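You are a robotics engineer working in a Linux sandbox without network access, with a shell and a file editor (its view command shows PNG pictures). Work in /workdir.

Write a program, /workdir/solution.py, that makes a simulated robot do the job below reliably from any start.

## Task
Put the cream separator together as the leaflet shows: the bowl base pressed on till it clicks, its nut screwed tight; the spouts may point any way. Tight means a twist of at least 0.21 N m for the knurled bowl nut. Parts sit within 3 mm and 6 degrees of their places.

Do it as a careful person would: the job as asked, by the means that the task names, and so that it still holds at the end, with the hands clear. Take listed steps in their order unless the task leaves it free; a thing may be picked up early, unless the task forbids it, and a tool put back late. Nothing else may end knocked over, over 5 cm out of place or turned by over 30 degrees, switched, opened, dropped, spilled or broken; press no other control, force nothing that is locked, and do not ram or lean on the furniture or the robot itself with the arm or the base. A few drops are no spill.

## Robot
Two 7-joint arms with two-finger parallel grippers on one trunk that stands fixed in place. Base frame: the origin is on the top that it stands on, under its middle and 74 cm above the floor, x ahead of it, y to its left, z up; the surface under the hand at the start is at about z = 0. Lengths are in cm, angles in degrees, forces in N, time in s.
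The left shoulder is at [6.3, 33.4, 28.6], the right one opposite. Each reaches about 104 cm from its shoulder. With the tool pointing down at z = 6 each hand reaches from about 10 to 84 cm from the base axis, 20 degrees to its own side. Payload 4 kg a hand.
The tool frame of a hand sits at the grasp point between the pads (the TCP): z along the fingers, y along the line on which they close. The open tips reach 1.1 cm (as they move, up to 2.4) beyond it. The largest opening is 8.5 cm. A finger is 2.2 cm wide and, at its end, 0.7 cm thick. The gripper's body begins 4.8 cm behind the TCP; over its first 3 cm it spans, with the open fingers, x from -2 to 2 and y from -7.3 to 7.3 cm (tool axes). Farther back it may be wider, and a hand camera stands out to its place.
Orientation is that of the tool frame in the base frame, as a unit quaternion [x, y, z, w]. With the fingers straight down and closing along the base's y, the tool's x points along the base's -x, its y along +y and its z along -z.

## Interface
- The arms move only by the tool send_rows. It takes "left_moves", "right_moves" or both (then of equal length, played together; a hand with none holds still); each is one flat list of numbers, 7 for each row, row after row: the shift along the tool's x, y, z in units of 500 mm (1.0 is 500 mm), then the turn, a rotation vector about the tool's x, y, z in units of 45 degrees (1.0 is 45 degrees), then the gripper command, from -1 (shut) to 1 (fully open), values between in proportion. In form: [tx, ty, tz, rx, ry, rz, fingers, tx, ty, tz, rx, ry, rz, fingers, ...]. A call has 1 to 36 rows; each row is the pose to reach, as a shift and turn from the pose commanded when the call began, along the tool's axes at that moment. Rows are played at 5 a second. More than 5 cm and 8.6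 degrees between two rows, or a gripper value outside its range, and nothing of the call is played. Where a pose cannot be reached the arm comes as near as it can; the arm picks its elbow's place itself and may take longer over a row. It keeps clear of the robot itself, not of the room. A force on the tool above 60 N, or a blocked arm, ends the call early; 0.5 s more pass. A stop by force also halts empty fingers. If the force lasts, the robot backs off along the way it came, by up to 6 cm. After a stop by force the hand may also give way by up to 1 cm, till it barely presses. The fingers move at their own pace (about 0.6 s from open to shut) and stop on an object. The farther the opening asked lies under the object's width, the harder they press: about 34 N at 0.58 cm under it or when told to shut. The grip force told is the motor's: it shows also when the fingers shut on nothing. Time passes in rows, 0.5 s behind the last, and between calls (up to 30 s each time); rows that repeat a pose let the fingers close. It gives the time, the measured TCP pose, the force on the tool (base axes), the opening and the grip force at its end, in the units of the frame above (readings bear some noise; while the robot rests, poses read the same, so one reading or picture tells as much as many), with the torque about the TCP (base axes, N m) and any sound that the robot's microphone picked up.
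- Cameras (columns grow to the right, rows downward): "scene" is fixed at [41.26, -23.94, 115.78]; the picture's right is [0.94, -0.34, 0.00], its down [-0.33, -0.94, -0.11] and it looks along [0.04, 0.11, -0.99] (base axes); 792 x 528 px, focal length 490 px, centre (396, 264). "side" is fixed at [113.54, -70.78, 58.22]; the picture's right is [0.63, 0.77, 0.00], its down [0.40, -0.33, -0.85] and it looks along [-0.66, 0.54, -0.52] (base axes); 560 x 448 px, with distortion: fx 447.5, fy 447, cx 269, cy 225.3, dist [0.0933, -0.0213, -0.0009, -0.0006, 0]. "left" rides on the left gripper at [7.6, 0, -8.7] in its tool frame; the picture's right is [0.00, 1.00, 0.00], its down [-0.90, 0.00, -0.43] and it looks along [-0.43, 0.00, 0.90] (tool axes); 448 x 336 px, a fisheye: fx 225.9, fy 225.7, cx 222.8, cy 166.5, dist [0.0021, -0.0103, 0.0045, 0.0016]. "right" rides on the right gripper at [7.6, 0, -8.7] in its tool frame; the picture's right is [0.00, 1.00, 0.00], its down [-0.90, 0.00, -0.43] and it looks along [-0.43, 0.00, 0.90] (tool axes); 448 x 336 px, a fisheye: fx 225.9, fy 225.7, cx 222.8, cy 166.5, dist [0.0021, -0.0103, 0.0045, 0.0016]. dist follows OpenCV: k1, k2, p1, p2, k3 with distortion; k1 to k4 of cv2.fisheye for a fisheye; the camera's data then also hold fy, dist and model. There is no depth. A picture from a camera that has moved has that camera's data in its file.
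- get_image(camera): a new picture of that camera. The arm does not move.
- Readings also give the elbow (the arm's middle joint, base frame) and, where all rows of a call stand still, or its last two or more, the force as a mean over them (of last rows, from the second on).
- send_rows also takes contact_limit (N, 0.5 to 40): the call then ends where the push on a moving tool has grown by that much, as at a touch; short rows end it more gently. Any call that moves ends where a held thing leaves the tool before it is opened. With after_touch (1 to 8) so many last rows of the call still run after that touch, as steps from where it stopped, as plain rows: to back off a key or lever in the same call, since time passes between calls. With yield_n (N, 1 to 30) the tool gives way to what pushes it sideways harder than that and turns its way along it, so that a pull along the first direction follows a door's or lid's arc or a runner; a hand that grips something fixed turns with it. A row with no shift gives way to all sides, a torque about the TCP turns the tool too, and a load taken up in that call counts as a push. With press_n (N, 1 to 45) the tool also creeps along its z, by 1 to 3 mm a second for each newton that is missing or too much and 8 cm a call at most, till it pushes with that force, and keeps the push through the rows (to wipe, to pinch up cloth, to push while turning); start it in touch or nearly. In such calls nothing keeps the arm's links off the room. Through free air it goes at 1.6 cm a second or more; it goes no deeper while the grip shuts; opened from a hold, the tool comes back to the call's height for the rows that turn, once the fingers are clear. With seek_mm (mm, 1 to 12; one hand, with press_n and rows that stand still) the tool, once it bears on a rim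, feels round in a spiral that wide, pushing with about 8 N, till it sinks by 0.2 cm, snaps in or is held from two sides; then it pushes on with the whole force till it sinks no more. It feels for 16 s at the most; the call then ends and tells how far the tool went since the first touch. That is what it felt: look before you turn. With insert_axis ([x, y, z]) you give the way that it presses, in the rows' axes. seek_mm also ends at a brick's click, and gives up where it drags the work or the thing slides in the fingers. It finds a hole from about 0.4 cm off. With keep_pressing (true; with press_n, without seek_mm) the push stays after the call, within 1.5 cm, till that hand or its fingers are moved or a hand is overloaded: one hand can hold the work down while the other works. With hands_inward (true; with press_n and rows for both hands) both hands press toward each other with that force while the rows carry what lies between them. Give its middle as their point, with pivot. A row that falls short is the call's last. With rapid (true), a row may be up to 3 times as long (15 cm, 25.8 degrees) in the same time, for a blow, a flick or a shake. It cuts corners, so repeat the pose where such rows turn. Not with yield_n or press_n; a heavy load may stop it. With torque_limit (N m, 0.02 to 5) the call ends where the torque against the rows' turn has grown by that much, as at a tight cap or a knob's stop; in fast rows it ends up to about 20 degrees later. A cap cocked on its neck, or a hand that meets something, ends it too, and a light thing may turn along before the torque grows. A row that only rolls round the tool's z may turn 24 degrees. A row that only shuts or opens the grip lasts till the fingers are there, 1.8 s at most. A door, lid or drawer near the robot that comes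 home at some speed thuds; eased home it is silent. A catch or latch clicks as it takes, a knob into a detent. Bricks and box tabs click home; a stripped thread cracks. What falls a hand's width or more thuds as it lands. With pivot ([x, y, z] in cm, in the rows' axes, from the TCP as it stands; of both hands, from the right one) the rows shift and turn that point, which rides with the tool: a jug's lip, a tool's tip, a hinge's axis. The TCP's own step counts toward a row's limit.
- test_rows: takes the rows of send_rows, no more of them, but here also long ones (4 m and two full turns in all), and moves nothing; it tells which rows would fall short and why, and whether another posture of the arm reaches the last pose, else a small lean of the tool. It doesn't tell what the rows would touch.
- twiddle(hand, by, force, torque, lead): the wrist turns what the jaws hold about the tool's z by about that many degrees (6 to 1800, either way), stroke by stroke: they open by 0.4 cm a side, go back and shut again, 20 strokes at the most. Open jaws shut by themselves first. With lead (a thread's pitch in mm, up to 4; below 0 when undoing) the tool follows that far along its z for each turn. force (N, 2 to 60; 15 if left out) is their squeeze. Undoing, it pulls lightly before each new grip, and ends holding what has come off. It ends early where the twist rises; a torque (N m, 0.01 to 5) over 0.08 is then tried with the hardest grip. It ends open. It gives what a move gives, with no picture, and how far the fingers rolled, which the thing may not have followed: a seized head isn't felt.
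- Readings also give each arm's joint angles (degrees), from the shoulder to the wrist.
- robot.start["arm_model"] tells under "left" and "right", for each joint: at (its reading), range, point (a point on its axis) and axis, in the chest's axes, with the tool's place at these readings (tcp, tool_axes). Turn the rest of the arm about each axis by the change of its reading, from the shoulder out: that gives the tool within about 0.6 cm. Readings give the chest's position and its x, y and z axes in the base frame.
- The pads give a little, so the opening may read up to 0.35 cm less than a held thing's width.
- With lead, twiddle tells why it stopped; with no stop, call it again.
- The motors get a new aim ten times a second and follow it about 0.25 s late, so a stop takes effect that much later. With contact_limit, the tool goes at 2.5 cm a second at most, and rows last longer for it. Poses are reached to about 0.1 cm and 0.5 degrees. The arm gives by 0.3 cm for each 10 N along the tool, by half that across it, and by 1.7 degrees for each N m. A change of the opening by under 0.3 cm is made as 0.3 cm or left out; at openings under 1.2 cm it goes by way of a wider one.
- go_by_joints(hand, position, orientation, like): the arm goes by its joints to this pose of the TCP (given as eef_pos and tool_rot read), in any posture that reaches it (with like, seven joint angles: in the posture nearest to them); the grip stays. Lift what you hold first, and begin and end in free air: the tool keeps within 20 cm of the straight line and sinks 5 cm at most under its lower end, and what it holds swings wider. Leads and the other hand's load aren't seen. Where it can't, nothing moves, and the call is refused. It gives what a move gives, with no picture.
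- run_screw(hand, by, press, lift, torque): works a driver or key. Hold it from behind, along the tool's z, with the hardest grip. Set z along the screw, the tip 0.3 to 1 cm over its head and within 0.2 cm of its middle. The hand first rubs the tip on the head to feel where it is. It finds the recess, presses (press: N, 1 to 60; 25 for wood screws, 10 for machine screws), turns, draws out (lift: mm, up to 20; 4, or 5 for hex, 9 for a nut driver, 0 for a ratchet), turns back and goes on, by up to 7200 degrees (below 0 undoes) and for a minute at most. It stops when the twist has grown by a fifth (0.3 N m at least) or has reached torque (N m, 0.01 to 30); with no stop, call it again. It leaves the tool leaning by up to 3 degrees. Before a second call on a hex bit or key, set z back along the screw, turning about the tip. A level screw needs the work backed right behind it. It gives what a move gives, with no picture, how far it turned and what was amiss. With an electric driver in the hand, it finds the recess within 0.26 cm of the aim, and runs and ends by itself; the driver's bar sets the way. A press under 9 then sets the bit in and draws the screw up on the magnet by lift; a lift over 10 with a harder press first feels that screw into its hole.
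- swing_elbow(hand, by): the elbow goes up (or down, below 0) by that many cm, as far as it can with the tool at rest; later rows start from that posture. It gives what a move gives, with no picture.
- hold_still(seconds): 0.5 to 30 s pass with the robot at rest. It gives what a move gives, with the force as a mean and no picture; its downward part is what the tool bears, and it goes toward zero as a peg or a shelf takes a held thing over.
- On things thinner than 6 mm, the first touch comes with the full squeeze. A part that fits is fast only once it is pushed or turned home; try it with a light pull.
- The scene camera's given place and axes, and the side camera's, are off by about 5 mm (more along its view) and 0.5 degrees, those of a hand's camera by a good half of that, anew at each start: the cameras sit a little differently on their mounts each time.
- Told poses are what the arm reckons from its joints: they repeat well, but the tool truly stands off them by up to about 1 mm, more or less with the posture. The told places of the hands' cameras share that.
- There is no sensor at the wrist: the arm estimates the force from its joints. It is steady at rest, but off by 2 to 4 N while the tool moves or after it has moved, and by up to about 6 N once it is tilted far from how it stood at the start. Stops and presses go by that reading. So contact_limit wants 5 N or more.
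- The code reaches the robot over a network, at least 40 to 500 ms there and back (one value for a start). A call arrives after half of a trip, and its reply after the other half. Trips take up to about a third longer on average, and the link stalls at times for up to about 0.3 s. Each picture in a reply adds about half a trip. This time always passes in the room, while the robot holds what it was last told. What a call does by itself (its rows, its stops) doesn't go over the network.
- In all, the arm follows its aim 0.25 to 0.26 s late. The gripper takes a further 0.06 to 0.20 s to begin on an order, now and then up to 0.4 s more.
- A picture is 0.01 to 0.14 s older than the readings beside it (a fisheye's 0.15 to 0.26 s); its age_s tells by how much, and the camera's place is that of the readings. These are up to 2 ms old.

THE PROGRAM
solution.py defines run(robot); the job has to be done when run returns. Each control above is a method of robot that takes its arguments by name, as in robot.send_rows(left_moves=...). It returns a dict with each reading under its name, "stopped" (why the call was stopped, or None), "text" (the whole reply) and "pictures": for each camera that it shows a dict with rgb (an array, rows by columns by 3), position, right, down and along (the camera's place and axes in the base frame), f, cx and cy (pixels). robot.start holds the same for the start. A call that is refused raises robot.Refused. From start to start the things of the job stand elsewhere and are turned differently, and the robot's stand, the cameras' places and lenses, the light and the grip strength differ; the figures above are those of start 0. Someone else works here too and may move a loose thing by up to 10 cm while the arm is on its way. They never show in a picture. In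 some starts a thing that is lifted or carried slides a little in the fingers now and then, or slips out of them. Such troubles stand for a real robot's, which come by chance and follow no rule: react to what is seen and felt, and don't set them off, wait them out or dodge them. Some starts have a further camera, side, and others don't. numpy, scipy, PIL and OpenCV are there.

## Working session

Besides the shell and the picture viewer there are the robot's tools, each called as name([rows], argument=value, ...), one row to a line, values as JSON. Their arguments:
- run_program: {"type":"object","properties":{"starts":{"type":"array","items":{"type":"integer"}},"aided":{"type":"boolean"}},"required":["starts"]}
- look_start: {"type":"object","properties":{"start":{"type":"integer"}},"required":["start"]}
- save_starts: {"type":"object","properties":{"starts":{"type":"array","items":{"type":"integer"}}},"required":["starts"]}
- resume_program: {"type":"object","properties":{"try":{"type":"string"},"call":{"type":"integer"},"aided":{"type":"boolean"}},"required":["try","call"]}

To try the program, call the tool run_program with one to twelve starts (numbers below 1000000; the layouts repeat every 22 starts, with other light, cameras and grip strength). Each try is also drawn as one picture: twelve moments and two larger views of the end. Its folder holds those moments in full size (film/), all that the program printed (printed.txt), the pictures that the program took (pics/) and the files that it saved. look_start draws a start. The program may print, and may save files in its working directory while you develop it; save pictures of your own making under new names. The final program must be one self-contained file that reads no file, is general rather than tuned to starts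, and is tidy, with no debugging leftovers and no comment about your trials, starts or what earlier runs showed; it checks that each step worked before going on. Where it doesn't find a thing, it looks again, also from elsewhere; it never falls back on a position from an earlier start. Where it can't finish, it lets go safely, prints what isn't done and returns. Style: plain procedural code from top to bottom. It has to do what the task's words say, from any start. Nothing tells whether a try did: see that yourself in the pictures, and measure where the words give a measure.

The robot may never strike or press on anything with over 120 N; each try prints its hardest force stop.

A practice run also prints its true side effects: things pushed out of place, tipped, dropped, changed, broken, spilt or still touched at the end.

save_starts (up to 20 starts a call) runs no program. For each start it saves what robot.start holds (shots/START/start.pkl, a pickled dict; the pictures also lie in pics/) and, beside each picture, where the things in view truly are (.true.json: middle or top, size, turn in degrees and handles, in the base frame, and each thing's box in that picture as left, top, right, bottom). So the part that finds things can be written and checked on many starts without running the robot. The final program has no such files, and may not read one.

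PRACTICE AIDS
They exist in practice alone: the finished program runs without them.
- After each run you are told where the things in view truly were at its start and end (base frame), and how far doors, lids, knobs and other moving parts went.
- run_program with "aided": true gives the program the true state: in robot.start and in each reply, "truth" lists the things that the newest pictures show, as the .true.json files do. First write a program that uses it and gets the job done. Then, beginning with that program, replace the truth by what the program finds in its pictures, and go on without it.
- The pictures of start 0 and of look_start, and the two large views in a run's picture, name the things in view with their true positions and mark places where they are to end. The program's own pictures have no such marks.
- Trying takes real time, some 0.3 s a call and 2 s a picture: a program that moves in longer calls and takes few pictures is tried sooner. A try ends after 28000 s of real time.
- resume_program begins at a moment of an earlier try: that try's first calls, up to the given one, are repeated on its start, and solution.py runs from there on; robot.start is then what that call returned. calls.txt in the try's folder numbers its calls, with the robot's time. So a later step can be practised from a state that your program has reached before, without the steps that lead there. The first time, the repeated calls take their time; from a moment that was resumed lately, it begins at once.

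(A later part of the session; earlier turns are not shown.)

```bash
cd /workdir; cat dev/p5_job.py
```

```text
# ------------------------------------------------------------------ taking parts
# A hold is a part's pose in the tool's frame.

def hold_of(pose, part):
    axes = tool_axes(pose)
    return (part[0] - pose[:3]) @ axes, part[1] @ axes


def part_at(pose, hold):
    axes = tool_axes(pose)
    return pose[:3] + axes @ hold[0], axes @ hold[1]


def stance_for(hold, foot, yaw):
    """The stance that stands the held part upright with its foot here."""
    x, y, z = -hold[1]
    pose = stance(foot, yaw, -np.degrees(np.arctan2(x, np.hypot(y, z))), np.degrees(np.arctan2(y, z)))
    pose[:3] -= tool_axes(pose) @ hold[0]
    return pose


def backed(pose, by):
    return pose - np.r_[tool_axes(pose)[:, 2] * by, 0, 0, 0]


def is_lying(axis):
    return abs(axis[2]) < .5


def grasp_stance(grip, part, yaw, lean, side):
    """Where the hand takes a part, closing across its axis; side tells which wall of a wide one."""
    foot, axis = part
    if is_lying(axis):
        yaw, roll = yaw + (bearing(axis) + grip.get("turn", 0) - yaw + 90) % 180 - 90, 0
    else:
        _, across, along = axis @ tool_axes(stance(foot, yaw, lean))
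        roll = -np.degrees(np.arctan(across / np.copysign(max(abs(along), .01), along)))
    pose = stance(foot + grip["grip"] * axis, yaw, lean, roll)
    axes = tool_axes(pose)
    depth = max(grip["depth"] - 1.1 * abs(np.sin(np.radians(lean))), min(grip["depth"], .45))
    pose[:3] += axes[:, 2] * (depth - fingertip(grip["width"])) - axes[:, 1] * side * grip.get("wall", 0)
    return pose


def opening_for(grip):
    return min(grip["width"] + (1.2 if grip["width"] > 5 else 1.6), FULL_OPENING)


def holding(job, hand):
    return job["opening"][hand] == 0 and gap_of(job, hand) > .2


def gripped_as_meant(job, hand):
    width = job["grip"][hand]["width"]
    return holding(job, hand) and .55 * width < gap_of(job, hand) < width + .7


def placing_reach(job, hand, hold, turn):
    """The reach to spare when this hand brings the held part over the separator, turned so far."""
    above = job["centre"][hand] + (stack_top(job) + 1.5) * UP
    return reach_margin(job, hand, stance_for(hold, above, outward(job, hand, above) + turn))


def grasp_reach(job, hand, grasp):
    return min(reach_margin(job, hand, pose) for pose in (grasp, backed(grasp, 8), raised(grasp, 8)))


def room_for(grasp, opening, solids):
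    """How much room the open hand has at this grasp, or None if its way there is barred."""
    axes = tool_axes(grasp)
    cloud = grasp[:3] + hand_points(opening) @ axes.T
    way_in = [z * UP - 8 * axes[:, 2] for z in range(0, 17, 4)] + [-4 * axes[:, 2]]
    rooms = [clearances(cloud + shift, solids).min() for shift in (0, 2.5 * UP, *way_in)]
    return None if min(rooms[2:]) < .5 else min(*rooms, 1.5)


def rate_grasp(job, thing, solids, hand, yaw, lean, side):
    """A plan to take the part this way, with a score, or None if that won't do."""
    kind, part = thing["kind"], thing["pose"]
    slant = angle_between(part[1], -tool_axes(grasp_stance(PARTS[kind], part, yaw, lean, side))[:, 2])
    passing = (slant > 85 or "upside down" in thing) and kind in PASSING_GRIPS and len(job["centre"]) == 2
    grip = PASSING_GRIPS[kind] if passing else PARTS[kind]
    grasp = grasp_stance(grip, part, yaw, lean, side)
    if abs(grasp[5]) > 20 or (slant > grip.get("slant", 36) and not passing):
        return None
    reach = grasp_reach(job, hand, grasp)
    if not passing:
        hold = hold_of(grasp, part)
        reach = min(reach, max(placing_reach(job, hand, hold, turn) for turn in (0, 70, -70)))
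    room = room_for(grasp, opening_for(grip), solids) if reach >= 0 else None
    if room is None:
        return None
    awkward = max(np.hypot(lean, 1.5 * grasp[5]), .5 * (180 - slant) * (slant > 125) if passing else slant)
    farther = max(HANDS, key=lambda hand: apart(shoulder_of(job, hand), housing_of(job)))
    score = (3 * room + .3 * min(reach, 3) - .12 * awkward + .5 * (hand == (farther if passing else job["hand"]))
             - abs(yaw - outward(job, hand, grasp)) / 120)
    return dict(score=score, hand=hand, grip=grip, passing=passing, way=(yaw, lean, side))


def rate_end_grasp(job, thing, solids, hand, yaw, lean):
    """A plan to take a lying part by its ends, scored below any other, or None if that won't do."""
    grip = END_GRIPS[thing["kind"]]
    grasp = grasp_stance(grip, thing["pose"], yaw, lean, 0)
    room = room_for(grasp, opening_for(grip), solids) if grasp_reach(job, hand, grasp) >= 0 else None
    if room is None:
        return None
    return dict(score=3 * room - .12 * abs(lean) - 30, hand=hand, grip=grip, passing=False, way=(yaw, lean, 0))


def plan_grasp(job, thing):
    """The best way to take this part, or None."""
    foot, axis = thing["pose"]
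    solids = [solid for solid in obstacles(job, thing) + solids_of(thing)[1:] if apart(solid[1][0], foot) < 40]
    slanted, spacing, plans = abs(axis[2]) < .99, 180 if is_lying(axis) else 15, []
    for hand in job["centre"]:
        ahead = outward(job, hand, foot)
        turns = ((bearing(axis) - ahead) * slanted + np.arange(0, 360, spacing) + 180) % 360 - 180
        for lean in (0, 8, -8, 14, -14, 20, -20, 26, -26, 32, -32):
            rated = [rate_grasp(job, thing, solids, hand, ahead + turn, lean, side)
                     for turn in turns if abs(turn) < (125 if slanted else 91)
                     for side in ((1, -1) if "wall" in PARTS[thing["kind"]] else (0,))]
            if is_lying(axis) and thing["kind"] in END_GRIPS:
                rated += [rate_end_grasp(job, thing, solids, hand, ahead + (turn + 270) % 360 - 180, lean)
                          for turn in turns]
            plans += [plan for plan in rated if plan]
            if any(plan and plan["score"] > 4.5 for plan in rated):
                break
    return max(plans, key=lambda plan: plan["score"], default=None)


def stance_over(thing, plan, height):
    """The planned grasp, drawn back till the TCP is this far over the part."""
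    grasp = grasp_stance(plan["grip"], thing["pose"], *plan["way"])
    top = surface_points(thing["kind"], thing["pose"])[:, 2].max()
    return backed(grasp, (top + height - grasp[2]) / -tool_axes(grasp)[2, 2])


def line_up(job, thing):
    """Bring a hand just over the part, following it if it is moved. Gives the plan, or None."""
    kind = thing["kind"]
    for height in (7, 3.2, 3.2, 3.2, 3.2):
        plan = plan_grasp(job, thing)
        if plan is None:
            return None
        hand, before = plan["hand"], thing["pose"][0]
        log('plan', kind, hand, np.array(plan['way']), 'passing' * plan['passing'], round(plan['score'], 1))
        take_turn(job, hand)
        job["opening"][hand] = opening_for(plan["grip"])
        travel(job, hand, stance_over(thing, plan, height))
        view = take_view(job, hand)
        if thing.get("fallen"):
            others = [solid for solid in known_solids(job, thing) if apart(solid[1][0], before) < 14]
            thing["pose"] = fit_pose([view] + thing["views"], kind, thing["pose"], ANY_WAY, others=others)
            log('fallen', thing['pose'], match_of([view], kind, thing["pose"], others))
            there = match_of([view], kind, thing["pose"], others) > .35
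        else:
            there = spot(job, view, thing, 11)
        if not there:
            thing.setdefault("not at", []).append(before)
            return None
        check_neighbours(job, view, thing)
        if height < 4 and apart(before, thing["pose"][0]) < .8:
            return plan
    return None


def let_go(job, hand):
    """Open the fingers a little and draw them back out of the way."""
    grip = job["grip"][hand]
    set_opening(job, hand, 1.3 if "wall" in grip else opening_for(grip))
    move(job, hand, raised(job["aim"][hand], 3), step=1.5)


def pick_up(job, thing):
    """Shut a hand on the part. Gives the plan and the hold, or None."""
    kind, plan = thing["kind"], line_up(job, thing)
    if plan is None:
        return None
    hand, grip = plan["hand"], plan["grip"]
    grasp, over = grasp_stance(grip, thing["pose"], *plan["way"]), stance_over(thing, plan, 3.2)
    job["grip"][hand] = grip
    if not all(feel_to(job, hand, pose, step) for pose, step in ((over, .5), (backed(grasp, 1.3), .5), (grasp, .2))):
        log('touched', job["aim"][hand] - grasp)
        if np.linalg.norm((job["aim"][hand] - grasp)[:3]) > grip["depth"]:
            move(job, hand, backed(job["aim"][hand], 4), step=1.5)
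            return None
        # The tips rest on what the part lies on, and they reach farther as they shut.
        move(job, hand, backed(job["aim"][hand], fingertip(grip["width"]) - fingertip(opening_for(grip)) + .05))
    set_opening(job, hand, 0)
    view, now = take_view(job, hand), measured(job, hand)
    if thing.get("fallen"):
        pose = fit_pose([view], kind, thing["pose"], (.4, .6, .2, 4, 4, 0), tool_axes(now), grip["grip"])
    else:
        pose = fit_pose([view], kind, thing["pose"], LEVEL)
    log('gripped', kind, thing['pose'][0], pose[0], pose[1], round(match_of([view], kind, pose), 2), 'gap', gap_of(job, hand))
    seen = match_of([view], kind, pose) > .3
    # The fingers may hide most of a part that has fallen over.
    if gripped_as_meant(job, hand) and (seen or thing.get("fallen")):
        thing["pose"] = pose if seen else thing["pose"]
        if apart(now, housing_of(job)) > 7 or "back" not in thing:
            thing["back"] = now
        return plan, hold_of(now, thing["pose"])
    if gap_of(job, hand) < .15:
        thing.setdefault("not at", []).append(thing["pose"][0])
    let_go(job, hand)
    return None


def check_hold(job, hand, kind, hold):
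    """Look how the part lies in the fingers now: it may have slid down or tipped. Gives the hold."""
    view, now, grip = take_view(job, hand), measured(job, hand), job["grip"][hand]
    axes, expected, pivot = tool_axes(now), part_at(now, hold), grip["grip"]
    slack, slant, rolls = slide_of(kind, grip), min(abs(hold[1][0]), .5), grip["width"] > 5 or "wall" in grip
    freedom, below = (.03 + slant / 2, .2, 1, 1.5 if rolls else .5, 1, 0), stack_solids(job)
    pose = fit_pose([view], kind, expected, freedom, axes, pivot, below)
    match = match_of([view], kind, pose, below)
    log('steady', kind, (pose[0] - expected[0]) @ axes, 'match %.2f' % match)
    spans = [(slack * slant, .12), (0, 1), (slack / 2 + .2, .15), (12 * rolls, 3), (18, 3), (0, 1)]
    searches = [(.8, slack / 2, spans)]
    if grip["width"] > 5:
        # A cone that has slid off its rim sits lower in the fingers, aside and askew.
        searches.append((.62, 1, [(slant, .25), (.8, .2), (1.2, .2), (28, 4), (16, 4), (0, 1)]))
    for doubtful, deeper, spans in searches:
        if match < doubtful:
            middle = expected[0] + deeper * axes[:, 2], expected[1]
            other, other_match = search_pose([view], kind, middle, spans, freedom, axes, pivot, below)
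            if other_match > match + .07:
                pose, match = other, other_match
    shift = (pose[0] + pivot * pose[1] - expected[0] - pivot * expected[1]) @ axes
    log('hold', kind, hold, 'shift', shift, 'turn %.1f' % angle_between(pose[1], expected[1]), 'match %.2f' % match)
    if match < .5 or ((np.abs(shift) < (.25, .2, .3)).all() and angle_between(pose[1], expected[1]) < 3):
        return hold
    return hold_of(now, pose)


def slide_of(kind, grip):
    """How far the part can slide down in the fingers before it leaves them."""
    return float(np.clip(size_of(kind)[1] - grip["grip"] + grip["depth"], 1, 3.6)) if grip["width"] < 5 else 1.2


def way_out(job, hand, kind, hold):
    """Stances that lift the held part a little and take it from under whatever juts out over it."""
    lifted = raised(job["aim"][hand], 2.5)
    cloud = lifted[:3] + np.vstack([surface_points(kind, hold), hand_points(gap_of(job, hand))]) @ tool_axes(lifted).T
    column = np.vstack([cloud + z * UP for z in range(2, 26, 2)])
    away = heading(bearing(lifted[:3] - housing_of(job))) * (apart(lifted, housing_of(job)) > 7)
    free = (far for far in range(10) if clearances(column + far * away, stack_solids(job)).min() > .6)
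    return lifted, lifted + (*(next(free, 0) * away), 0, 0, 0)


def carry(job, hand, thing, hold, target):
    """Lift the held part and bring it to the target. Tells if it got there."""
    start, kind = job["aim"][hand], thing["kind"]
    load = surface_points(kind, hold, 1.5)
    if kind in PIPES:
        sweep = np.vstack([circle(radius, PIPES[kind][0] - 1.3, 40) for radius in (8, 10, 12)])
        load = np.vstack([load, hold[0] + sweep @ frame_of(hold[1]).T])
    load = [load, load + (0, 0, min(slide_of(kind, job["grip"][hand]), 2))]
    for _ in range(3):
        stopped = (move(job, hand, *way_out(job, hand, kind, hold), step=1)
                   or travel(job, hand, target, load, thing))
        if not stopped or not holding(job, hand):
            break
    if "pipe" in thing:
        thing["pipe"] += job["aim"][hand][3] - start[3]
    thing["pose"] = part_at(measured(job, hand), hold)
    return not stopped and holding(job, hand)


def free_place(job, thing):
    """A clear spot that both hands reach, on the table between the places where things have stood."""
    solids = obstacles(job, thing)

    def merit(place):
        room = clearances(place + np.outer(range(0, 28, 2), UP), solids).min()
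        reach = min(reach_margin(job, hand, stance(place + z * UP, outward(job, hand, place)))
                    for hand in HANDS for z in (3, 25))
        return min(room, 9) + min(reach, 0) / 2 - apart(place, housing_of(job)) / 50

    return max(((a + b) / 2 for index, a in enumerate(job["places"]) for b in job["places"][index:]), key=merit)


def facing(axis, held, spin, way):
    """Tool axes, the fingers level to the left (way 1) or right, that lay the held axis along axis."""
    axes = tool_axes(stance(MEETING_POINT, 0, spin, 90 * way))
    return axes @ turn_by(unit(np.cross(held, axis @ axes)) * angle_between(held, axis @ axes))


def hand_over(job, giver, thing, hold):
    """Pass the part to the other hand, which takes it from its top. Gives that hand's hold, or None."""
    kind, taker, way = thing["kind"], other_hand(giver), 1 if giver == "right" else -1
    grip, axis = PARTS[kind], np.array([0.0, way, 0.0])
    hold = flipped(kind, hold) if "upside down" in thing else hold
    spin = max((45, -45, 135, -135), key=lambda spin: np.sum(
        facing(axis, hold[1], spin, way) * [[.3, 0, 1], [0, 0, 0], [.1, 0, -1]]))
    axes = facing(axis, hold[1], spin, way)
    offer = stance_of(MEETING_POINT - axes @ (hold[0] + grip["grip"] * hold[1]), axes, 0)
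    if not carry(job, giver, thing, hold, stance(offer[:3] - 8 * axis, offer[3])):
        return None
    unwind(job, taker)
    if move(job, giver, offer, rest=1):
        return None
    hold = check_hold(job, giver, kind, hold)
    thing["pose"] = foot, axis = part_at(measured(job, giver), hold)

    holds = [hold_of(grasp_stance(grip, (foot, UP), 0, lean, 0), (foot, UP))
             for lean in (0, 8, -8, 14, 20, 26) if abs(lean) < grip.get("slant", 36)]
    taken = max(holds, key=lambda held: min(placing_reach(job, taker, held, 0), 2))
    axes = facing(axis, taken[1], -45 if spin in (45, -135) else 45, -way)
    grasp = stance_of(foot - axes @ taken[0], axes, 0)
    log('hand over', spin, offer, grasp, taken)
    job["hand"], job["grip"][taker], job["opening"][taker] = taker, grip, opening_for(grip)
    if not move(job, taker, backed(grasp, 14), backed(grasp, 5)) and feel_to(job, taker, grasp):
        set_opening(job, taker, 0)
    leaving = giver if gripped_as_meant(job, taker) else taker
    set_opening(job, leaving, opening_for(job["grip"][leaving]))
    move(job, leaving, backed(job["aim"][leaving], 3), step=1)
    move(job, leaving, backed(job["aim"][leaving], 9))
    park(job, leaving)
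    job["hand"] = hand = other_hand(leaving)
    hold = hold_of(measured(job, hand), thing["pose"])
    move(job, hand, stance(job["aim"][hand][:3], job["aim"][hand][3]))
    if hand == giver or not holding(job, hand):
        return None
    place = free_place(job, thing)
    thing["back"] = stance_for(hold, place, outward(job, hand, place))
    thing.pop("upside down", None)
    return check_hold(job, hand, kind, hold)


# ------------------------------------------------------------------ fitting parts

def seat_of(job, kind):
    return PARTS[kind]["seat"] + DISC_PITCH * sum(thing["kind"] == kind == "disc" for thing in job["stack"])


def plan_placing(job, hand, thing, hold):
    """The hand's bearing at the separator: outward, unless the reach or a pipe wants another."""
    centre = job["centre"][hand]
    ahead = outward(job, hand, centre)
    later = [other for other in job["loose"] if other is not thing]

    def score(turn):
        room = 12
        if "pipe" in thing:
            end = centre + 12 * heading(thing["pipe"] + ahead + turn - job["aim"][hand][3])
            room = min([apart(end, other["pose"][0]) - size_of(other["kind"])[0] for other in later] + [room])
        return room + 5 * min(placing_reach(job, hand, hold, turn), 1) - abs(turn) / 40

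    return ahead + max(range(-120, 121, 10), key=score)


def push_down(job, hand, force, rows, **options):
    down = -UP @ tool_axes(job["aim"][hand])
    return move(job, hand, rest=rows, press_n=force, insert_axis=down.tolist(), **options)


def set_down(job, hand, kind, hold, yaw):
    """Lower the held part onto its seat, feeling for the way in if it catches. Tells if it is down."""
    seat, entry = seat_of(job, kind), PARTS[kind]["entry"]
    # A disc is let go on the distributor's tube, while the fingers and the palm still have room.
    rest = {"base": seat + .2, "disc": max(seat + .85, 11.3), "nut": entry}.get(kind, seat)
    lowest = rest if kind == "disc" else rest - 1
    for attempt in range(3):
        hold = check_hold(job, hand, kind, hold)
        foot = part_at(measured(job, hand), hold)[0][2]
        if attempt and foot < rest + .4:
            return True
        level = stack_top(job) + .8 if attempt == 0 else foot + .5
        if attempt:
            move(job, hand, raised(job["aim"][hand], .5), step=.5)
        over = stance_for(hold, job["centre"][hand] + level * UP, yaw)
        if not feel_to(job, hand, over) and apart(measured(job, hand), over) > .4:
            return False
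        offset = over[2] - level
        for seeking in (False, True) if attempt else (False,):
            if seeking:
                push_down(job, hand, 8, 10, seek_mm=4)
            for z, step in ((entry + .3, .5), (entry - .8, .15), (rest + .8, .5), (lowest, .15)):
                z = offset + max(z, lowest)
                if z < job["aim"][hand][2] and not lower(job, hand, z, step):
                    break
            foot = part_at(measured(job, hand), hold)[0][2]
            log('down', kind, attempt, seeking, part_at(measured(job, hand), hold), 'rest', rest)
            if foot < rest + .4 or not holding(job, hand):
                return True
    return False


def press_home(job, hand):
    """Press the base on till it clicks."""
    for force in (30, 38, 45):
        if not job["clicked"]:
            push_down(job, hand, force, 15)
    return job["clicked"]


def twiddle(job, hand, by, torque):
    lead = 10 * THREAD_PITCH * (1 if by > 0 else -1)
    stopped = command(job, job["robot"].twiddle, hand=hand, by=by, force=15, torque=torque, lead=lead)
    job["aim"][hand], job["opening"][hand] = measured(job, hand), gap_of(job, hand)
    return stopped


def tighten(job, hand, hold):
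    """Screw the nut down. Tells if it ran down the thread and is tight; if it binds, undo it."""
    start, rolled = job["aim"][hand], 0
    thread = part_at(start, hold)[0][2] - PARTS["nut"]["seat"]
    if np.hypot(*start[4:]) > 2:
        start = stance(job["centre"][hand] + start[2] * UP, start[3])
        set_opening(job, hand, opening_for(PARTS["nut"]))
        move(job, hand, start)
    for _ in range(6):
        stopped = twiddle(job, hand, 1800, NUT_TORQUE)
        rolled += job["reading"].get("fingers rolled", 0)
        sunk = min(rolled / 360 * THREAD_PITCH, thread)
        if stopped:
            break
        move(job, hand, raised(start, -sunk))
    log('tighten', stopped, rolled, thread, sunk, start[2] - job["aim"][hand][2])
    if not stopped or "torque" not in stopped:
        return False
    if thread - sunk > .6:
        twiddle(job, hand, -min(rolled + 90, 800), 2 * NUT_TORQUE)
    return thread - sunk <= .6


def on_seat(job, kind, pose):
    """Whether the part at this pose is at its place on the separator."""
    play = .25 if is_wide(kind) else .35
    return on_spindle(job, kind, pose) and -play < pose[0][2] - seat_of(job, kind) < play + .2 * (kind == "disc")


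def seated(job, views, kind):
    """Whether these pictures show the part at its place on the separator."""
    seat = job["centre"][job["hand"]] + seat_of(job, kind) * UP
    tilt, play = (6, .2) if is_wide(kind) else (0, 0)
    freedom = (.1 + play, .1 + play, 1, 1.5, 1.5, 0)
    others = [solid for solid in stack_solids(job) if solid[0] != kind or kind == "disc"]
    spans = [(0, 1), (0, 1), (1.5, .15), (tilt, 2), (tilt, 2), (0, 1)]
    amiss = search_pose(views, kind, (seat, UP), spans, freedom, others=others)
    home = search_pose(views, kind, (seat, UP), [(play, .2)] * 2 + [(0, 1)] * 4, freedom, others=others)
    pose, match = amiss if amiss[1] > home[1] + .02 * is_wide(kind) else home
    log('seated', kind, len(views), pose[0] - seat, 'tilt %.1f' % angle_between(pose[1], UP), 'match %.2f' % match)
    return match > .45 and on_seat(job, kind, pose)


def put_back(job, hand, thing, hold):
    """Set the held part down at its place on the table, or as near as the hand gets, and let go."""
    carry(job, hand, thing, hold, raised(thing["back"], 4))
    if holding(job, hand):
        lower(job, hand, thing["back"][2] - 1, step=.3)
        thing["pose"] = part_at(measured(job, hand), hold)
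    let_go(job, hand)


def put_on(job, thing, hold):
    """Carry the held part to the separator and fit it. Tells if it is in its place."""
    hand, kind = job["hand"], thing["kind"]
    centre, yaw = job["centre"][hand], plan_placing(job, hand, thing, hold)
    hover = stance_for(hold, centre + (stack_top(job) + 1 + slide_of(kind, job["grip"][hand])) * UP, yaw)
    entry = PARTS[kind]["entry"]
    started = (kind in FASTENED and thing["pose"][0][2] < entry + .3 and on_spindle(job, kind, thing["pose"])
               and not feel_to(job, hand, raised(job["aim"][hand], 1.5), .15))
    job["clicked"] &= started
    down = started or (carry(job, hand, thing, hold, hover) and set_down(job, hand, kind, hold, yaw))
    # The nut looks alike from both sides, but upside down it slides over the thread.
    if kind == "nut" and down and not started and part_at(measured(job, hand), hold)[0][2] < entry - .6:
        thing["upside down"], down = True, False
    if holding(job, hand) and not down:
        put_back(job, hand, thing, hold)
    if apart(thing["pose"][0], centre) > 6:
        return False
    fast = kind not in FASTENED
    if not fast and holding(job, hand):
        fast = press_home(job, hand) if kind == "base" else tighten(job, hand, hold)
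    let_go(job, hand)
    thing["pose"] = centre + seat_of(job, kind) * UP, UP
    top = max(stack_top(job), thing["pose"][0][2] + size_of(kind)[1])
    move(job, hand, at_height(job["aim"][hand], max(top + 3.5, job["aim"][hand][2])), step=2, rest=1)
    return fast and (seated(job, [take_view(job, hand)], kind)
                     or seated(job, look_over(job, centre, top + 8, [hand]), kind))


def try_fitting(job, thing):
    """Take the part, turn it over if need be, and put it on. Tells if it is in its place."""
    taken = pick_up(job, thing)
    if taken is None:
        return False
    plan, hold = taken
    if "turn" in plan["grip"]:
        place = free_place(job, thing)
        thing["back"] = stance(place + thing["back"][2] * UP, outward(job, plan["hand"], place))
    elif not plan["passing"]:
        return put_on(job, thing, hold)
    else:
        passed = hand_over(job, plan["hand"], thing, hold)
        if passed and placing_reach(job, job["hand"], passed, 0) >= 0:
            return put_on(job, thing, passed)
        hold = passed or hold
    if holding(job, job["hand"]):
        put_back(job, job["hand"], thing, hold)
    return False


def fit_part(job, kind):
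    """Put the next part of this kind in its place, trying again after a mishap. Tells if it is done."""
    mine = [thing for thing in job["loose"] if thing["kind"] == kind]
    if not mine:
        job["loose"].append({"kind": kind, "pose": (housing_of(job), UP)})
    thing = min(mine, key=lambda thing: apart(thing["pose"][0], housing_of(job)), default=job["loose"][-1])
    for attempt in range(10):
        log('== fit', kind, attempt)
        if (attempt or not mine) and not find_again(job, thing):
            break
        if (kind not in FASTENED and on_seat(job, kind, thing["pose"])) or try_fitting(job, thing):
            job["loose"] = [other for other in job["loose"] if other is not thing]
            job["stack"].append(thing)
            return True
    return False


def run(robot):
    job = dict(robot=robot, reading=robot.start, arms=robot.start["arm_model"], aim={}, hand="right",
               opening={hand: FULL_OPENING for hand in HANDS}, grip={}, clicked=False,
               balance={}, mount={}, centre={}, stack=[], loose=[], pegs=[], ends=[], places=[])
    job["aim"] = {hand: measured(job, hand) for hand in HANDS}
    left = list(ORDER)
    if get_bearings(job):
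        while left and fit_part(job, left[0]):
            left.pop(0)
    if not left:
        views = look_over(job, housing_of(job), stack_top(job) + 6, [job["hand"]])
        left = [kind for kind in ORDER[-2:] if not seated(job, views, kind)]
    for hand in (job["hand"], other_hand(job["hand"])):
        park(job, hand)
    print("Not done, still to be fitted: " + ", ".join(left) if left else "The separator is put together.")
```

```bash
cd /workdir; cat dev/p1_head.py dev/p3_motion.py
```

```text
"""Assemble the cream separator in the leaflet's order. Lengths in cm, angles in degrees.

Every part is a solid of revolution. Its pose is a pair (foot, axis): the middle of its
underside and the unit vector along which it stands.
"""
import cv2
import numpy as np
from scipy import ndimage
from scipy.optimize import least_squares
from scipy.spatial.transform import Rotation

UP = np.array([0.0, 0.0, 1.0])
HANDS = ("left", "right")

# outline: half the cross-section as (radius, height), anticlockwise; rings: the edges that show
# in a picture, the plainest from above first; under: those that show from below; paint:
# (radius, height, colour) on the surface, the main colour first.
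SHAPES = {
    "housing": dict(
        outline=[(0, 0), (7.6, 0), (7.6, .6), (6.8, .6), (5.6, 5.6), (5.13, 5.6), (5.13, 6),
                 (.8, 6), (.8, 6.3), (.4, 6.3), (.4, 7.2), (0, 7.2)],
        rings=[(5.13, 5.97), (7.6, .6), (.8, 6.2)],
        paint=[(6.2, 3.1, "red"), (7.1, .6, "red"), (2.5, 6, "steel"), (4.5, 6, "steel")]),
    "base": dict(
        outline=[(0, 0), (3.8, 0), (3.8, 1.65), (3.53, 1.65), (3.53, 1.25), (.6, 1.25),
                 (.6, 10.1), (0, 10.2)],
        rings=[(3.83, 1.65), (3.11, 1.28), (3.53, 1.62), (.58, 1.15), (.55, 10.08)],
        under=[(3.8, 0), (3.83, 1.65), (.4, 0), (.55, 10.08)],
        paint=[(1.5, 1.25, "steel"), (2.5, 1.25, "steel"), (3.3, 1.28, "gasket"), (3.8, .8, "steel"),
               (.6, 5, "steel"), (.6, 7.5, "steel")]),
    "distributor": dict(
        outline=[(.68, 1.2), (2.3, 0), (2.6, 0), (2.6, .33), (1.15, 1.4), (.95, 1.4), (.95, 6),
                 (.68, 6)],
        rings=[(2.59, .33), (.68, 6.05), (.95, 5.97)],
        under=[(2.6, 0), (.68, 1.2)],
        paint=[(1.6, 1.07, "brass"), (2.2, .63, "brass"), (.95, 3.5, "brass"), (1.5, .59, "brass"),
               (.2, 6, "dark")]),
    "disc": dict(
        outline=[(1.07, 1.6), (2.55, 0), (2.8, 0), (2.8, .32), (1.39, 1.72), (1.39, 1.93),
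                 (1.07, 1.93)],
        rings=[(2.81, .32), (1.07, 1.93), (1.39, 1.93)],
        under=[(2.8, 0), (2.55, 0), (1.07, 1.6)],
        paint=[(1.8, 1.31, "steel"), (2.4, .72, "steel"), (1.6, 1.03, "steel"), (2.3, .27, "steel")]),
    "necked disc": dict(
        outline=[(1.03, 1.6), (2.55, 0), (2.8, 0), (2.8, .35), (1.28, 1.75), (1.28, 3.4),
                 (1.03, 3.4)],
        rings=[(2.8, .35), (1.02, 3.45), (1.3, 1.74), (1.26, 3.37)],
        under=[(2.8, 0), (2.55, 0), (1.03, 1.6)],
        paint=[(1.7, 1.36, "copper"), (2.4, .72, "copper"), (1.28, 2.6, "copper"),
               (1.8, .79, "copper")]),
    "hood": dict(
        outline=[(.71, 7.3), (1.5, 7.3), (1.5, 5.8), (3.1, 4.1), (3.1, 0), (3.4, 0), (3.4, 4.18),
                 (1.79, 6), (1.79, 7.8), (.71, 7.8)],
        rings=[(3.41, 4.18), (.72, 7.83), (1.79, 7.75), (1.79, 6), (3.4, .05)],
        under=[(3.4, 0), (3.1, 0)],
        paint=[(1.25, 7.8, "steel"), (2.4, 5.31, "steel"), (3, 4.63, "steel"), (3.1, 1, "steel"),
               (.2, 7.8, "dark")]),
    "nut": dict(
        outline=[(.68, 0), (1.35, 0), (1.35, 1.2), (.68, 1.2)],
        rings=[(1.33, 1.16), (.69, 1.23), (1.36, .06)],
        under=[(1.33, .04), (.69, -.03), (1.36, 1.14)],
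        paint=[(1.02, 1.2, "pale brass"), (1.35, .6, "pale brass"), (1.02, 0, "pale brass"),
               (.2, 1.2, "dark")]),
    "skim spout": dict(
        outline=[(5.2, 0), (5.6, 0), (5.6, 7.4), (5.2, 7.4), (5.2, 4.7), (4, 4.95), (4, 4.35),
                 (5.2, 4.2)],
        rings=[(5.62, 7.37), (5.18, 7.32), (4.03, 4.37), (5.6, .05)],
        paint=[(5.4, 7.4, "blue"), (4.6, 4.83, "blue"), (5.6, 3, "blue"), (5.2, 6, "blue")]),
    "cream spout": dict(
        outline=[(2.62, .8), (4.8, .6), (4.8, 0), (5.1, 0), (5.1, .55), (5.62, .55), (5.62, 4.8),
                 (5.2, 4.8), (5.2, 1.05), (2.62, 1.1)],
        rings=[(5.63, 4.75), (2.63, 1.1), (5.18, 4.7), (5.63, .55)],
        paint=[(3.2, 1.09, "yellow"), (4.4, 1.07, "yellow"), (5.2, 3, "yellow")]),
    "float chamber": dict(
        outline=[(.35, 0), (5.1, 0), (5.1, .55), (5.62, .55), (5.62, 3.4), (5.2, 3.4), (5.2, .82),
                 (2.92, .82), (2.92, 1.45), (2.6, 1.45), (2.6, .82), (.35, .82)],
        rings=[(5.63, 3.35), (2.94, 1.45), (.37, .8), (5.18, 3.3), (5.63, .55)],
        paint=[(1.6, .82, "steel"), (4, .82, "steel"), (5.4, 3.4, "steel")]),
    "float": dict(
        outline=[(0, 0), (2.2, 0), (2.4, .25), (2.4, 1.15), (.68, 1.36), (.68, 2.3), (0, 2.3)],
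        rings=[(2.41, 1.15), (.68, 2.28), (.68, 1.37), (2.39, .25)],
        under=[(2.39, .25), (2.41, 1.15)],
        paint=[(.3, 2.3, "red"), (1.2, 1.3, "red"), (2, 1.2, "red"), (1.2, 0, "red")]),
    "tank": dict(
        outline=[(.62, 0), (5.1, 0), (5.1, .55), (6, .55), (7.5, 3.4), (8.25, 7.1), (7.95, 7.1),
                 (7.2, 3.5), (5.7, .88), (1.2, .88), (1.2, 2), (.62, 2)],
        rings=[(8.25, 7.03), (1.21, 1.98), (.64, 1.98), (1.2, .88), (5.7, .88)],
        paint=[(3, .88, "steel"), (5, .88, "steel"), (7.55, 5.2, "steel"), (.92, 2, "pale brass")]),
    "tap plug": dict(
        outline=[(0, 0), (.5, 0), (.58, 1.3), (1.02, 1.35), (1.02, 1.65), (.58, 2), (.58, 5.3),
                 (1.07, 5.47), (1.07, 7.05), (.8, 7.33), (0, 7.33)],
        rings=[(1.09, 7.06), (1.06, 5.47), (.8, 7.36), (1.01, 1.66), (.58, 2)],
        paint=[(.58, 2.6, "pale brass"), (.58, 3.6, "pale brass"), (.8, 1.83, "pale brass"),
               (.4, 7.33, "slate"), (1.07, 6.2, "slate")]),
    "pipe": dict(outline=[(0, 0), (1.5, 0), (1.5, 6.8), (0, 6.8)]),
    "peg": dict(outline=[(0, 0), (1.15, 0), (1.15, 4.2), (.9, 4.2), (.9, 5.1), (0, 5.1)]),
    "post": dict(outline=[(0, 0), (7, 0), (7, 39), (0, 39)]),
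}
# A spout's pipe: its height, and the mix of log(R/G), log(G/B) and brightness in which it stands out.
PIPES = {"skim spout": (5.3, (-1, -1, -.2)), "cream spout": (1.4, (1, 1, 1))}
RACK_HEIGHT = {"disc": 2.62, "tap plug": 1.4}
BOARD_HEIGHT, PEG_SPACING = 1.2, 7.55

# Colours as stretches (from, to, width) in log(R/G), log(G/B), with grey at the origin.
WOOD = np.array([.115, .14])
COLOURS = {
    "steel": ((-.04, -.04), (.025, .04), .045),
    "slate": ((-.04, -.07), (.02, .02), .05),
    "brass": ((.14, .34), (.36, 1.3), .07),
    "pale brass": ((.11, .24), (.36, 1.2), .07),
    "yellow": ((.11, .33), (.2, 1.1), .07),
    "copper": ((.33, .26), (.85, 1), .11),
    "red": ((.35, .05), (1.4, .35), .13),
    "gasket": ((.17, .01), (.8, .15), .08),
    "blue": ((-.14, -.1), (-1.2, -.6), .1),
}

# width: what the jaws hold; grip: how far over the part's foot; depth: how far the fingertips
# go beyond that; slant: how far the fingers may lean from its axis, if that matters; wall: the
# radius at which a wide part is held by its wall; seat: the foot's height in the finished
# separator; entry: the foot's height where it first meets a close fit.
PARTS = {
    "base": dict(width=1.2, grip=6.5, depth=1, seat=6.45, entry=7.2),
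    "distributor": dict(width=1.9, grip=4.2, depth=1, seat=7.7, entry=15.5),
    "disc": dict(width=5.6, grip=.16, depth=1.05, seat=7.95, entry=15),
    "necked disc": dict(width=2.55, grip=2.7, depth=.8, seat=11.35, entry=15),
    "hood": dict(width=3.6, grip=7, depth=.75, seat=7.7, entry=13.5),
    "nut": dict(width=2.7, grip=.75, depth=.45, slant=6, seat=15.5, entry=16.7),
    "skim spout": dict(width=.4, grip=6.4, depth=1, wall=5.4, seat=5.62, entry=8),
    "cream spout": dict(width=.4, grip=3.2, depth=1, wall=5.4, seat=12.42, entry=13.5),
    "float chamber": dict(width=.4, grip=2.2, depth=1, wall=5.4, seat=16.62, entry=17.3),
    "float": dict(width=1.35, grip=1.95, depth=.42, seat=17.5, entry=18.2),
    "tank": dict(width=2.4, grip=1.6, depth=.5, seat=19.42, entry=20.2),
    "tap plug": dict(width=2.15, grip=6.2, depth=1, seat=20.4, entry=21.6),
}
# Where the first hand holds a part that lies or is upside down, to pass it to the other.
PASSING_GRIPS = {
    "base": dict(width=7.6, grip=.8, depth=.8),
    "distributor": dict(width=5.2, grip=.16, depth=1),
    "disc": dict(width=5.6, grip=.16, depth=1.05),
    "necked disc": dict(width=5.6, grip=.17, depth=1.05),
    "hood": dict(width=6.8, grip=1.5, depth=1.2),
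    "nut": dict(width=2.7, grip=.6, depth=.4),
    "float": dict(width=4.8, grip=.6, depth=.6),
    "tap plug": dict(width=1.16, grip=3.3, depth=.8),
}
# How a part that lies too near the separator for that is taken by its two ends, to move it away.
END_GRIPS = {"tap plug": dict(width=7.33, grip=3.67, depth=.6, turn=90)}
DISCS, DISC_PITCH = 7, .5
THREAD_PITCH, NUT_TORQUE = .2, .3
ORDER = ["base", "distributor", *["disc"] * DISCS, "necked disc", "hood", "nut", "skim spout",
         "cream spout", "float chamber", "float", "tank", "tap plug"]
FASTENED = ("base", "nut")
FULL_OPENING = 8.5
WHOLE_TABLE = (0, 95, -95, 95)
MEETING_POINT = np.array([46.0, 0.0, 42.0])

# How freely a fit may shift (cm) and turn (degrees) a pose, along and about three axes.
LEVEL, ANY_WAY = (1, 1, 0, 0, 0, 0), (1, 1, 1, 10, 10, 10)


# ------------------------------------------------------------------ moving the arms
# A stance is the TCP's x, y, z, then the bearing of the camera's side of the hand, the lean
# of the fingers toward that side and their roll across it.

def stance(position, yaw, lean=0.0, roll=0.0):
    return np.array([*position, yaw, lean, roll], float)


def raised(pose, by):
    return pose + (0, 0, by, 0, 0, 0)


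def at_height(pose, z):
    return raised(pose, z - pose[2])


def tool_axes(pose):
    level = np.column_stack([heading(pose[3]), heading(pose[3] - 90), -UP])
    return level @ turn_by([0, pose[4], 0]) @ turn_by([pose[5], 0, 0])


def other_hand(hand):
    return HANDS[hand == "left"]


def shoulder_of(job, hand):
    return np.add(job["arms"][hand]["point"][1], job["reading"]["chest position"])


def outward(job, hand, position):
    return bearing(position[:3] - shoulder_of(job, hand))


def gap_of(job, hand):
    return job["reading"][hand + "_finger_gap"]


def stance_of(position, axes, near):
    """The stance with these tool axes whose bearing is nearest to the given one."""
    yaw, lean, roll = Rotation.from_matrix(axes * (1, -1, -1)).as_euler("ZYX", degrees=True)
    return stance(position, yaw + 360 * round((near - yaw) / 360), -lean, roll)


def measured(job, hand):
    """The hand's stance as read, its bearing counted the way that the wrist is wound."""
    reading = job["reading"]
    position = np.array(reading[hand + "_eef_pos"], float)
    axes = Rotation.from_quat(reading[hand + "_tool_rot"]).as_matrix()
    wrist = reading[hand + "_joint angles"][6] * (1 if hand == "right" else -1)
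    upright = axes[2, 2] < -.8 or hand not in job["aim"]
    return stance_of(position, axes, outward(job, hand, position) + wrist if upright else job["aim"][hand][3])


def wrist_offset(job, hand, pose):
    """From the shoulder to the wrist at this stance, and how far that can be at most."""
    arm = job["arms"][hand]
    shoulder, elbow, wrist = (np.array(arm["point"][k]) for k in (1, 3, 5))
    point = pose[:3] - tool_axes(pose)[:, 2] * np.linalg.norm(wrist - arm["tcp"])
    return (point - shoulder_of(job, hand),
            np.linalg.norm(elbow - shoulder) + np.linalg.norm(wrist - elbow) - 1.5)


def elbow_bend(offset, full):
    return 2 * np.degrees(np.arccos(min(np.linalg.norm(offset) / (full + 1.5), 1)))


def reach_margin(job, hand, pose):
    """How far (cm) the wrist is from the ends of the arm's reach and of its own joints."""
    offset, full = wrist_offset(job, hand, pose)
    other = shoulder_of(job, other_hand(hand))
    room = min(apart(point, other) for point in (pose[:3], offset + shoulder_of(job, hand)))
    twist = 140 - abs(pose[3] - bearing(offset))
    forearm = turn_by(elbow_bend(offset, full) / 2 * unit(np.cross(UP, offset))) @ unit(offset)
    flex = 116 - angle_between(forearm, tool_axes(pose)[:, 2])
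    span = np.linalg.norm(offset)
    return min(full - span, span - 24, np.hypot(*offset[:2]) - 21, room - 25, twist / 4, flex / 2)


def within_reach(job, hand, pose):
    """The stance, shifted level as far as the arm's reach makes it necessary."""
    offset, full = wrist_offset(job, hand, pose)
    radius = np.hypot(*offset[:2])
    allowed = np.clip(radius, 21, np.sqrt(max(full ** 2 - offset[2] ** 2, 25 ** 2)))
    return pose + (*(offset[:2] * (allowed / radius - 1)), 0, 0, 0, 0)


def tilted_to_reach(job, hand, pose):
    """The stance, with the fingers tilted toward or from the shoulder if only that reaches it."""
    way = np.radians(outward(job, hand, pose) - pose[3])
    choices = [pose + (0, 0, 0, 0, tilt * np.cos(way), tilt * np.sin(way)) for tilt in (0, 8, -8, 15, -15, 22, 30)]
    return max(choices, key=lambda choice: min(reach_margin(job, hand, choice), 1))


def command(job, control, **arguments):
    """Call one of the robot's controls and keep its reading. Gives why it stopped, or None."""
    try:
        job["reading"] = control(**arguments)
    except job["robot"].Refused:
        return "refused"
    job["clicked"] |= any(sound in job["reading"]["text"] for sound in ("snap", "click"))
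    return job["reading"]["stopped"]


def rows_from(start, poses, gap):
    axes = tool_axes(start)
    grip = float(np.clip(2 * gap / FULL_OPENING - 1, -1, 1))
    rows = []
    for pose in poses:
        turn = Rotation.from_matrix(axes.T @ tool_axes(pose)).as_rotvec(degrees=True)
        rows += [*((pose[:3] - start[:3]) @ axes / 50), *(turn / 45), grip]
    return [float(number) for number in rows]


def path_between(start, end, step):
    """Stances from start to end, at most step cm apart, easing in and out."""
    turn = np.abs(end[3:] - start[3:]).sum()
    length = max(np.linalg.norm(end[:3] - start[:3]) / step, turn / 8)
    if length < .01:
        return []
    if length <= 2:
        paces = np.ones(int(np.ceil(length)))
    else:
        paces = np.r_[.5, np.ones(int(np.ceil(length - 1))), .5]
    return [start + (end - start) * share for share in np.cumsum(paces) / paces.sum()]


def move(job, hand, *waypoints, step=4.0, rest=0, **options):
    """Move through the waypoints. Gives why the hand stopped short, or None."""
    poses, last = [], job["aim"][hand]
    for waypoint in waypoints:
        poses += path_between(last, waypoint, step)
        last = waypoint
    poses += [last] * max(rest, not poses)
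    while poses:
        start = job["aim"][hand]
        count = min(36, len(poses))
        while abs(poses[count - 1][3] - start[3]) > 160:
            count -= 1
        rows = rows_from(start, poses[:count], job["opening"][hand])
        stopped = command(job, job["robot"].send_rows, **{hand + "_moves": rows}, **options)
        end, poses, now = poses[count - 1], poses[count:], measured(job, hand)
        miss = np.abs(now - end)
        if not stopped and "out of reach" in job["reading"]["text"] and miss[:3].max() > .25:
            stopped = "fell short"
        if stopped or "press_n" in options or miss[:3].max() > .8 or miss[3:].max() > 3:
            plumb = np.abs(end - start)[[0, 1, 3, 4, 5]].max() < .01 and "seek_mm" not in options
            job["aim"][hand] = at_height(end, now[2]) if plumb and miss[:2].max() < .5 else now
            return stopped or (None if "press_n" in options else "fell short")
        if "contact_limit" in options or np.linalg.norm((end - start)[:3]) < 2:
            job["aim"][hand] = end
        else:
            job["aim"][hand] = end + (now - end) * np.where(miss > (.15, .15, .15, .6, .6, .6), 1, .25)
    return None


def feel_to(job, hand, target, step=.5):
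    """Go straight to the target unless something is in the way. Tells if it got there."""
    for _ in range(4):
        before = job["aim"][hand]
        stopped = move(job, hand, target, step=step, contact_limit=7)
        if not stopped:
            return True
        if np.linalg.norm((job["aim"][hand] - before)[:3]) < .12 or "left the tool" in stopped:
            break
        step = min(step, .15)
    return False


def lower(job, hand, z, step=.5):
    return feel_to(job, hand, at_height(job["aim"][hand], z), step)


def set_opening(job, hand, gap):
    job["opening"][hand] = gap
    return move(job, hand, rest=2)


def take_view(job, camera):
    return view_from(job, camera, job["robot"].get_image(camera=camera)["pictures"][camera])


def view_from(job, camera, picture):
    if camera not in job["balance"]:
        job["balance"][camera] = white_balance(picture["rgb"])
    mount = job["mount"].get(camera, np.zeros(6))
    if camera not in HANDS:
        return make_view(picture, job["balance"][camera], mount)
    now = measured(job, camera)
    return make_view(picture, job["balance"][camera], mount, (now[:3], tool_axes(now)),
                     gap_of(job, camera))


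# ------------------------------------------------------------------ keeping clear of things

def distance_table(kind):
    """Distance to the part, below 0 inside it, over radius 0..20 and height -15..40, 10 cells to the cm."""
    shape = SHAPES[kind]
    if "distance" not in shape:
        mask = np.ones((550, 200), np.uint8)
        cv2.fillPoly(mask, [np.round((np.array(shape["outline"]) + (0, 15)) * 10).astype(np.int32)], 0)
        shape["distance"] = (ndimage.distance_transform_edt(mask) - ndimage.distance_transform_edt(1 - mask)) / 10
    return shape["distance"]


def clearances(points, solids):
    """How far each point is from the nearest of the solids."""
    least = np.full(len(points), 10.0)
    for kind, (foot, axis) in solids:
        height = (points - foot) @ axis
        radius = np.sqrt(np.maximum(((points - foot) ** 2).sum(-1) - height ** 2, 0))
        cells = np.clip(height * 10 + 150.5, 0, 549), np.clip(radius * 10 + .5, 0, 199)
        least = np.minimum(least, distance_table(kind)[cells[0].astype(int), cells[1].astype(int)])
    return least


def hand_points(gap):
    """Points on the gripper, its camera and the wrist, in the tool's frame."""
    boxes = [*gripper_boxes(gap), ((3, -2.5, -12), (10, 2.5, -6.5))]
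    points = [box_points(low, high, 1.5) for low, high in boxes]
    return np.vstack(points + [circle(4.8, z, 14) for z in np.arange(-34, -7, 2.0)])


def solids_of(thing):
    solids = [(thing["kind"], thing["pose"])]
    if "pipe" in thing:
        foot, axis = thing["pose"]
        way = unit(np.cross(axis, heading(thing["pipe"] - 90)))
        solids.append(("pipe", (foot + 5.4 * way + PIPES[thing["kind"]][0] * axis, way)))
    return solids


def stack_solids(job):
    return [solid for thing in job["stack"] for solid in solids_of(thing)]


def known_solids(job, but=None):
    return [solid for thing in job["stack"] + job["loose"] if thing is not but for solid in solids_of(thing)]


def obstacles(job, but=None):
    posts = [np.zeros(3)] + [shoulder_of(job, hand) * (1, 1, 0) for hand in HANDS]
    return known_solids(job, but) + job["pegs"] + [("post", (foot, UP)) for foot in posts]


def stack_top(job):
    return max((thing["pose"][0][2] + size_of(thing["kind"])[1] for thing in job["stack"]), default=0)


def clear_height(points, pose, solids):
    """How high the TCP must be at this stance for these points of the tool to be over everything."""
    cloud = pose[:3] + points @ tool_axes(pose).T
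    lift = 1.2 - cloud[:, 2].min()
    for kind, (foot, axis) in solids:
        tilt = np.hypot(*axis[:2])
        for radius, height in SHAPES[kind]["outline"]:
            centre = foot + axis * height
            near = np.hypot(*(cloud - centre)[:, :2].T) < radius + 2.3 + tilt
            if near.any():
                lift = max(lift, centre[2] + radius * tilt + 1.2 - cloud[near, 2].min())
    return pose[2] + lift


def travel(job, hand, target, load=(), but=None):
    """Bring the hand and its load (points of the tool) to the target, rising only where it must."""
    start, solids = job["aim"][hand], known_solids(job, but) + job["pegs"]
    points = np.vstack([hand_points(gap_of(job, hand)), hand_points(job["opening"][hand]), *load])
    legs = max(np.linalg.norm((target - start)[:2]) / 3.8, np.abs(target - start)[3:].sum() / 7.9)
    stops = [start + (target - start) * share for share in np.linspace(0, 1, int(legs) + 2)]
    heights = [max(start[2], clear_height(points, within_reach(job, hand, stop), solids)) for stop in stops]
    heights = np.maximum.accumulate(np.maximum(heights, heights[1:] + [target[2]]))
    for index in range(len(stops) - 2, 0, -1):
        heights[index] = max(heights[index], heights[index + 1] - 6)
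    route = [within_reach(job, hand, at_height(stop, z)) for stop, z in zip(stops, heights)]
    return move(job, hand, *route, within_reach(job, hand, target), rest=1)
```

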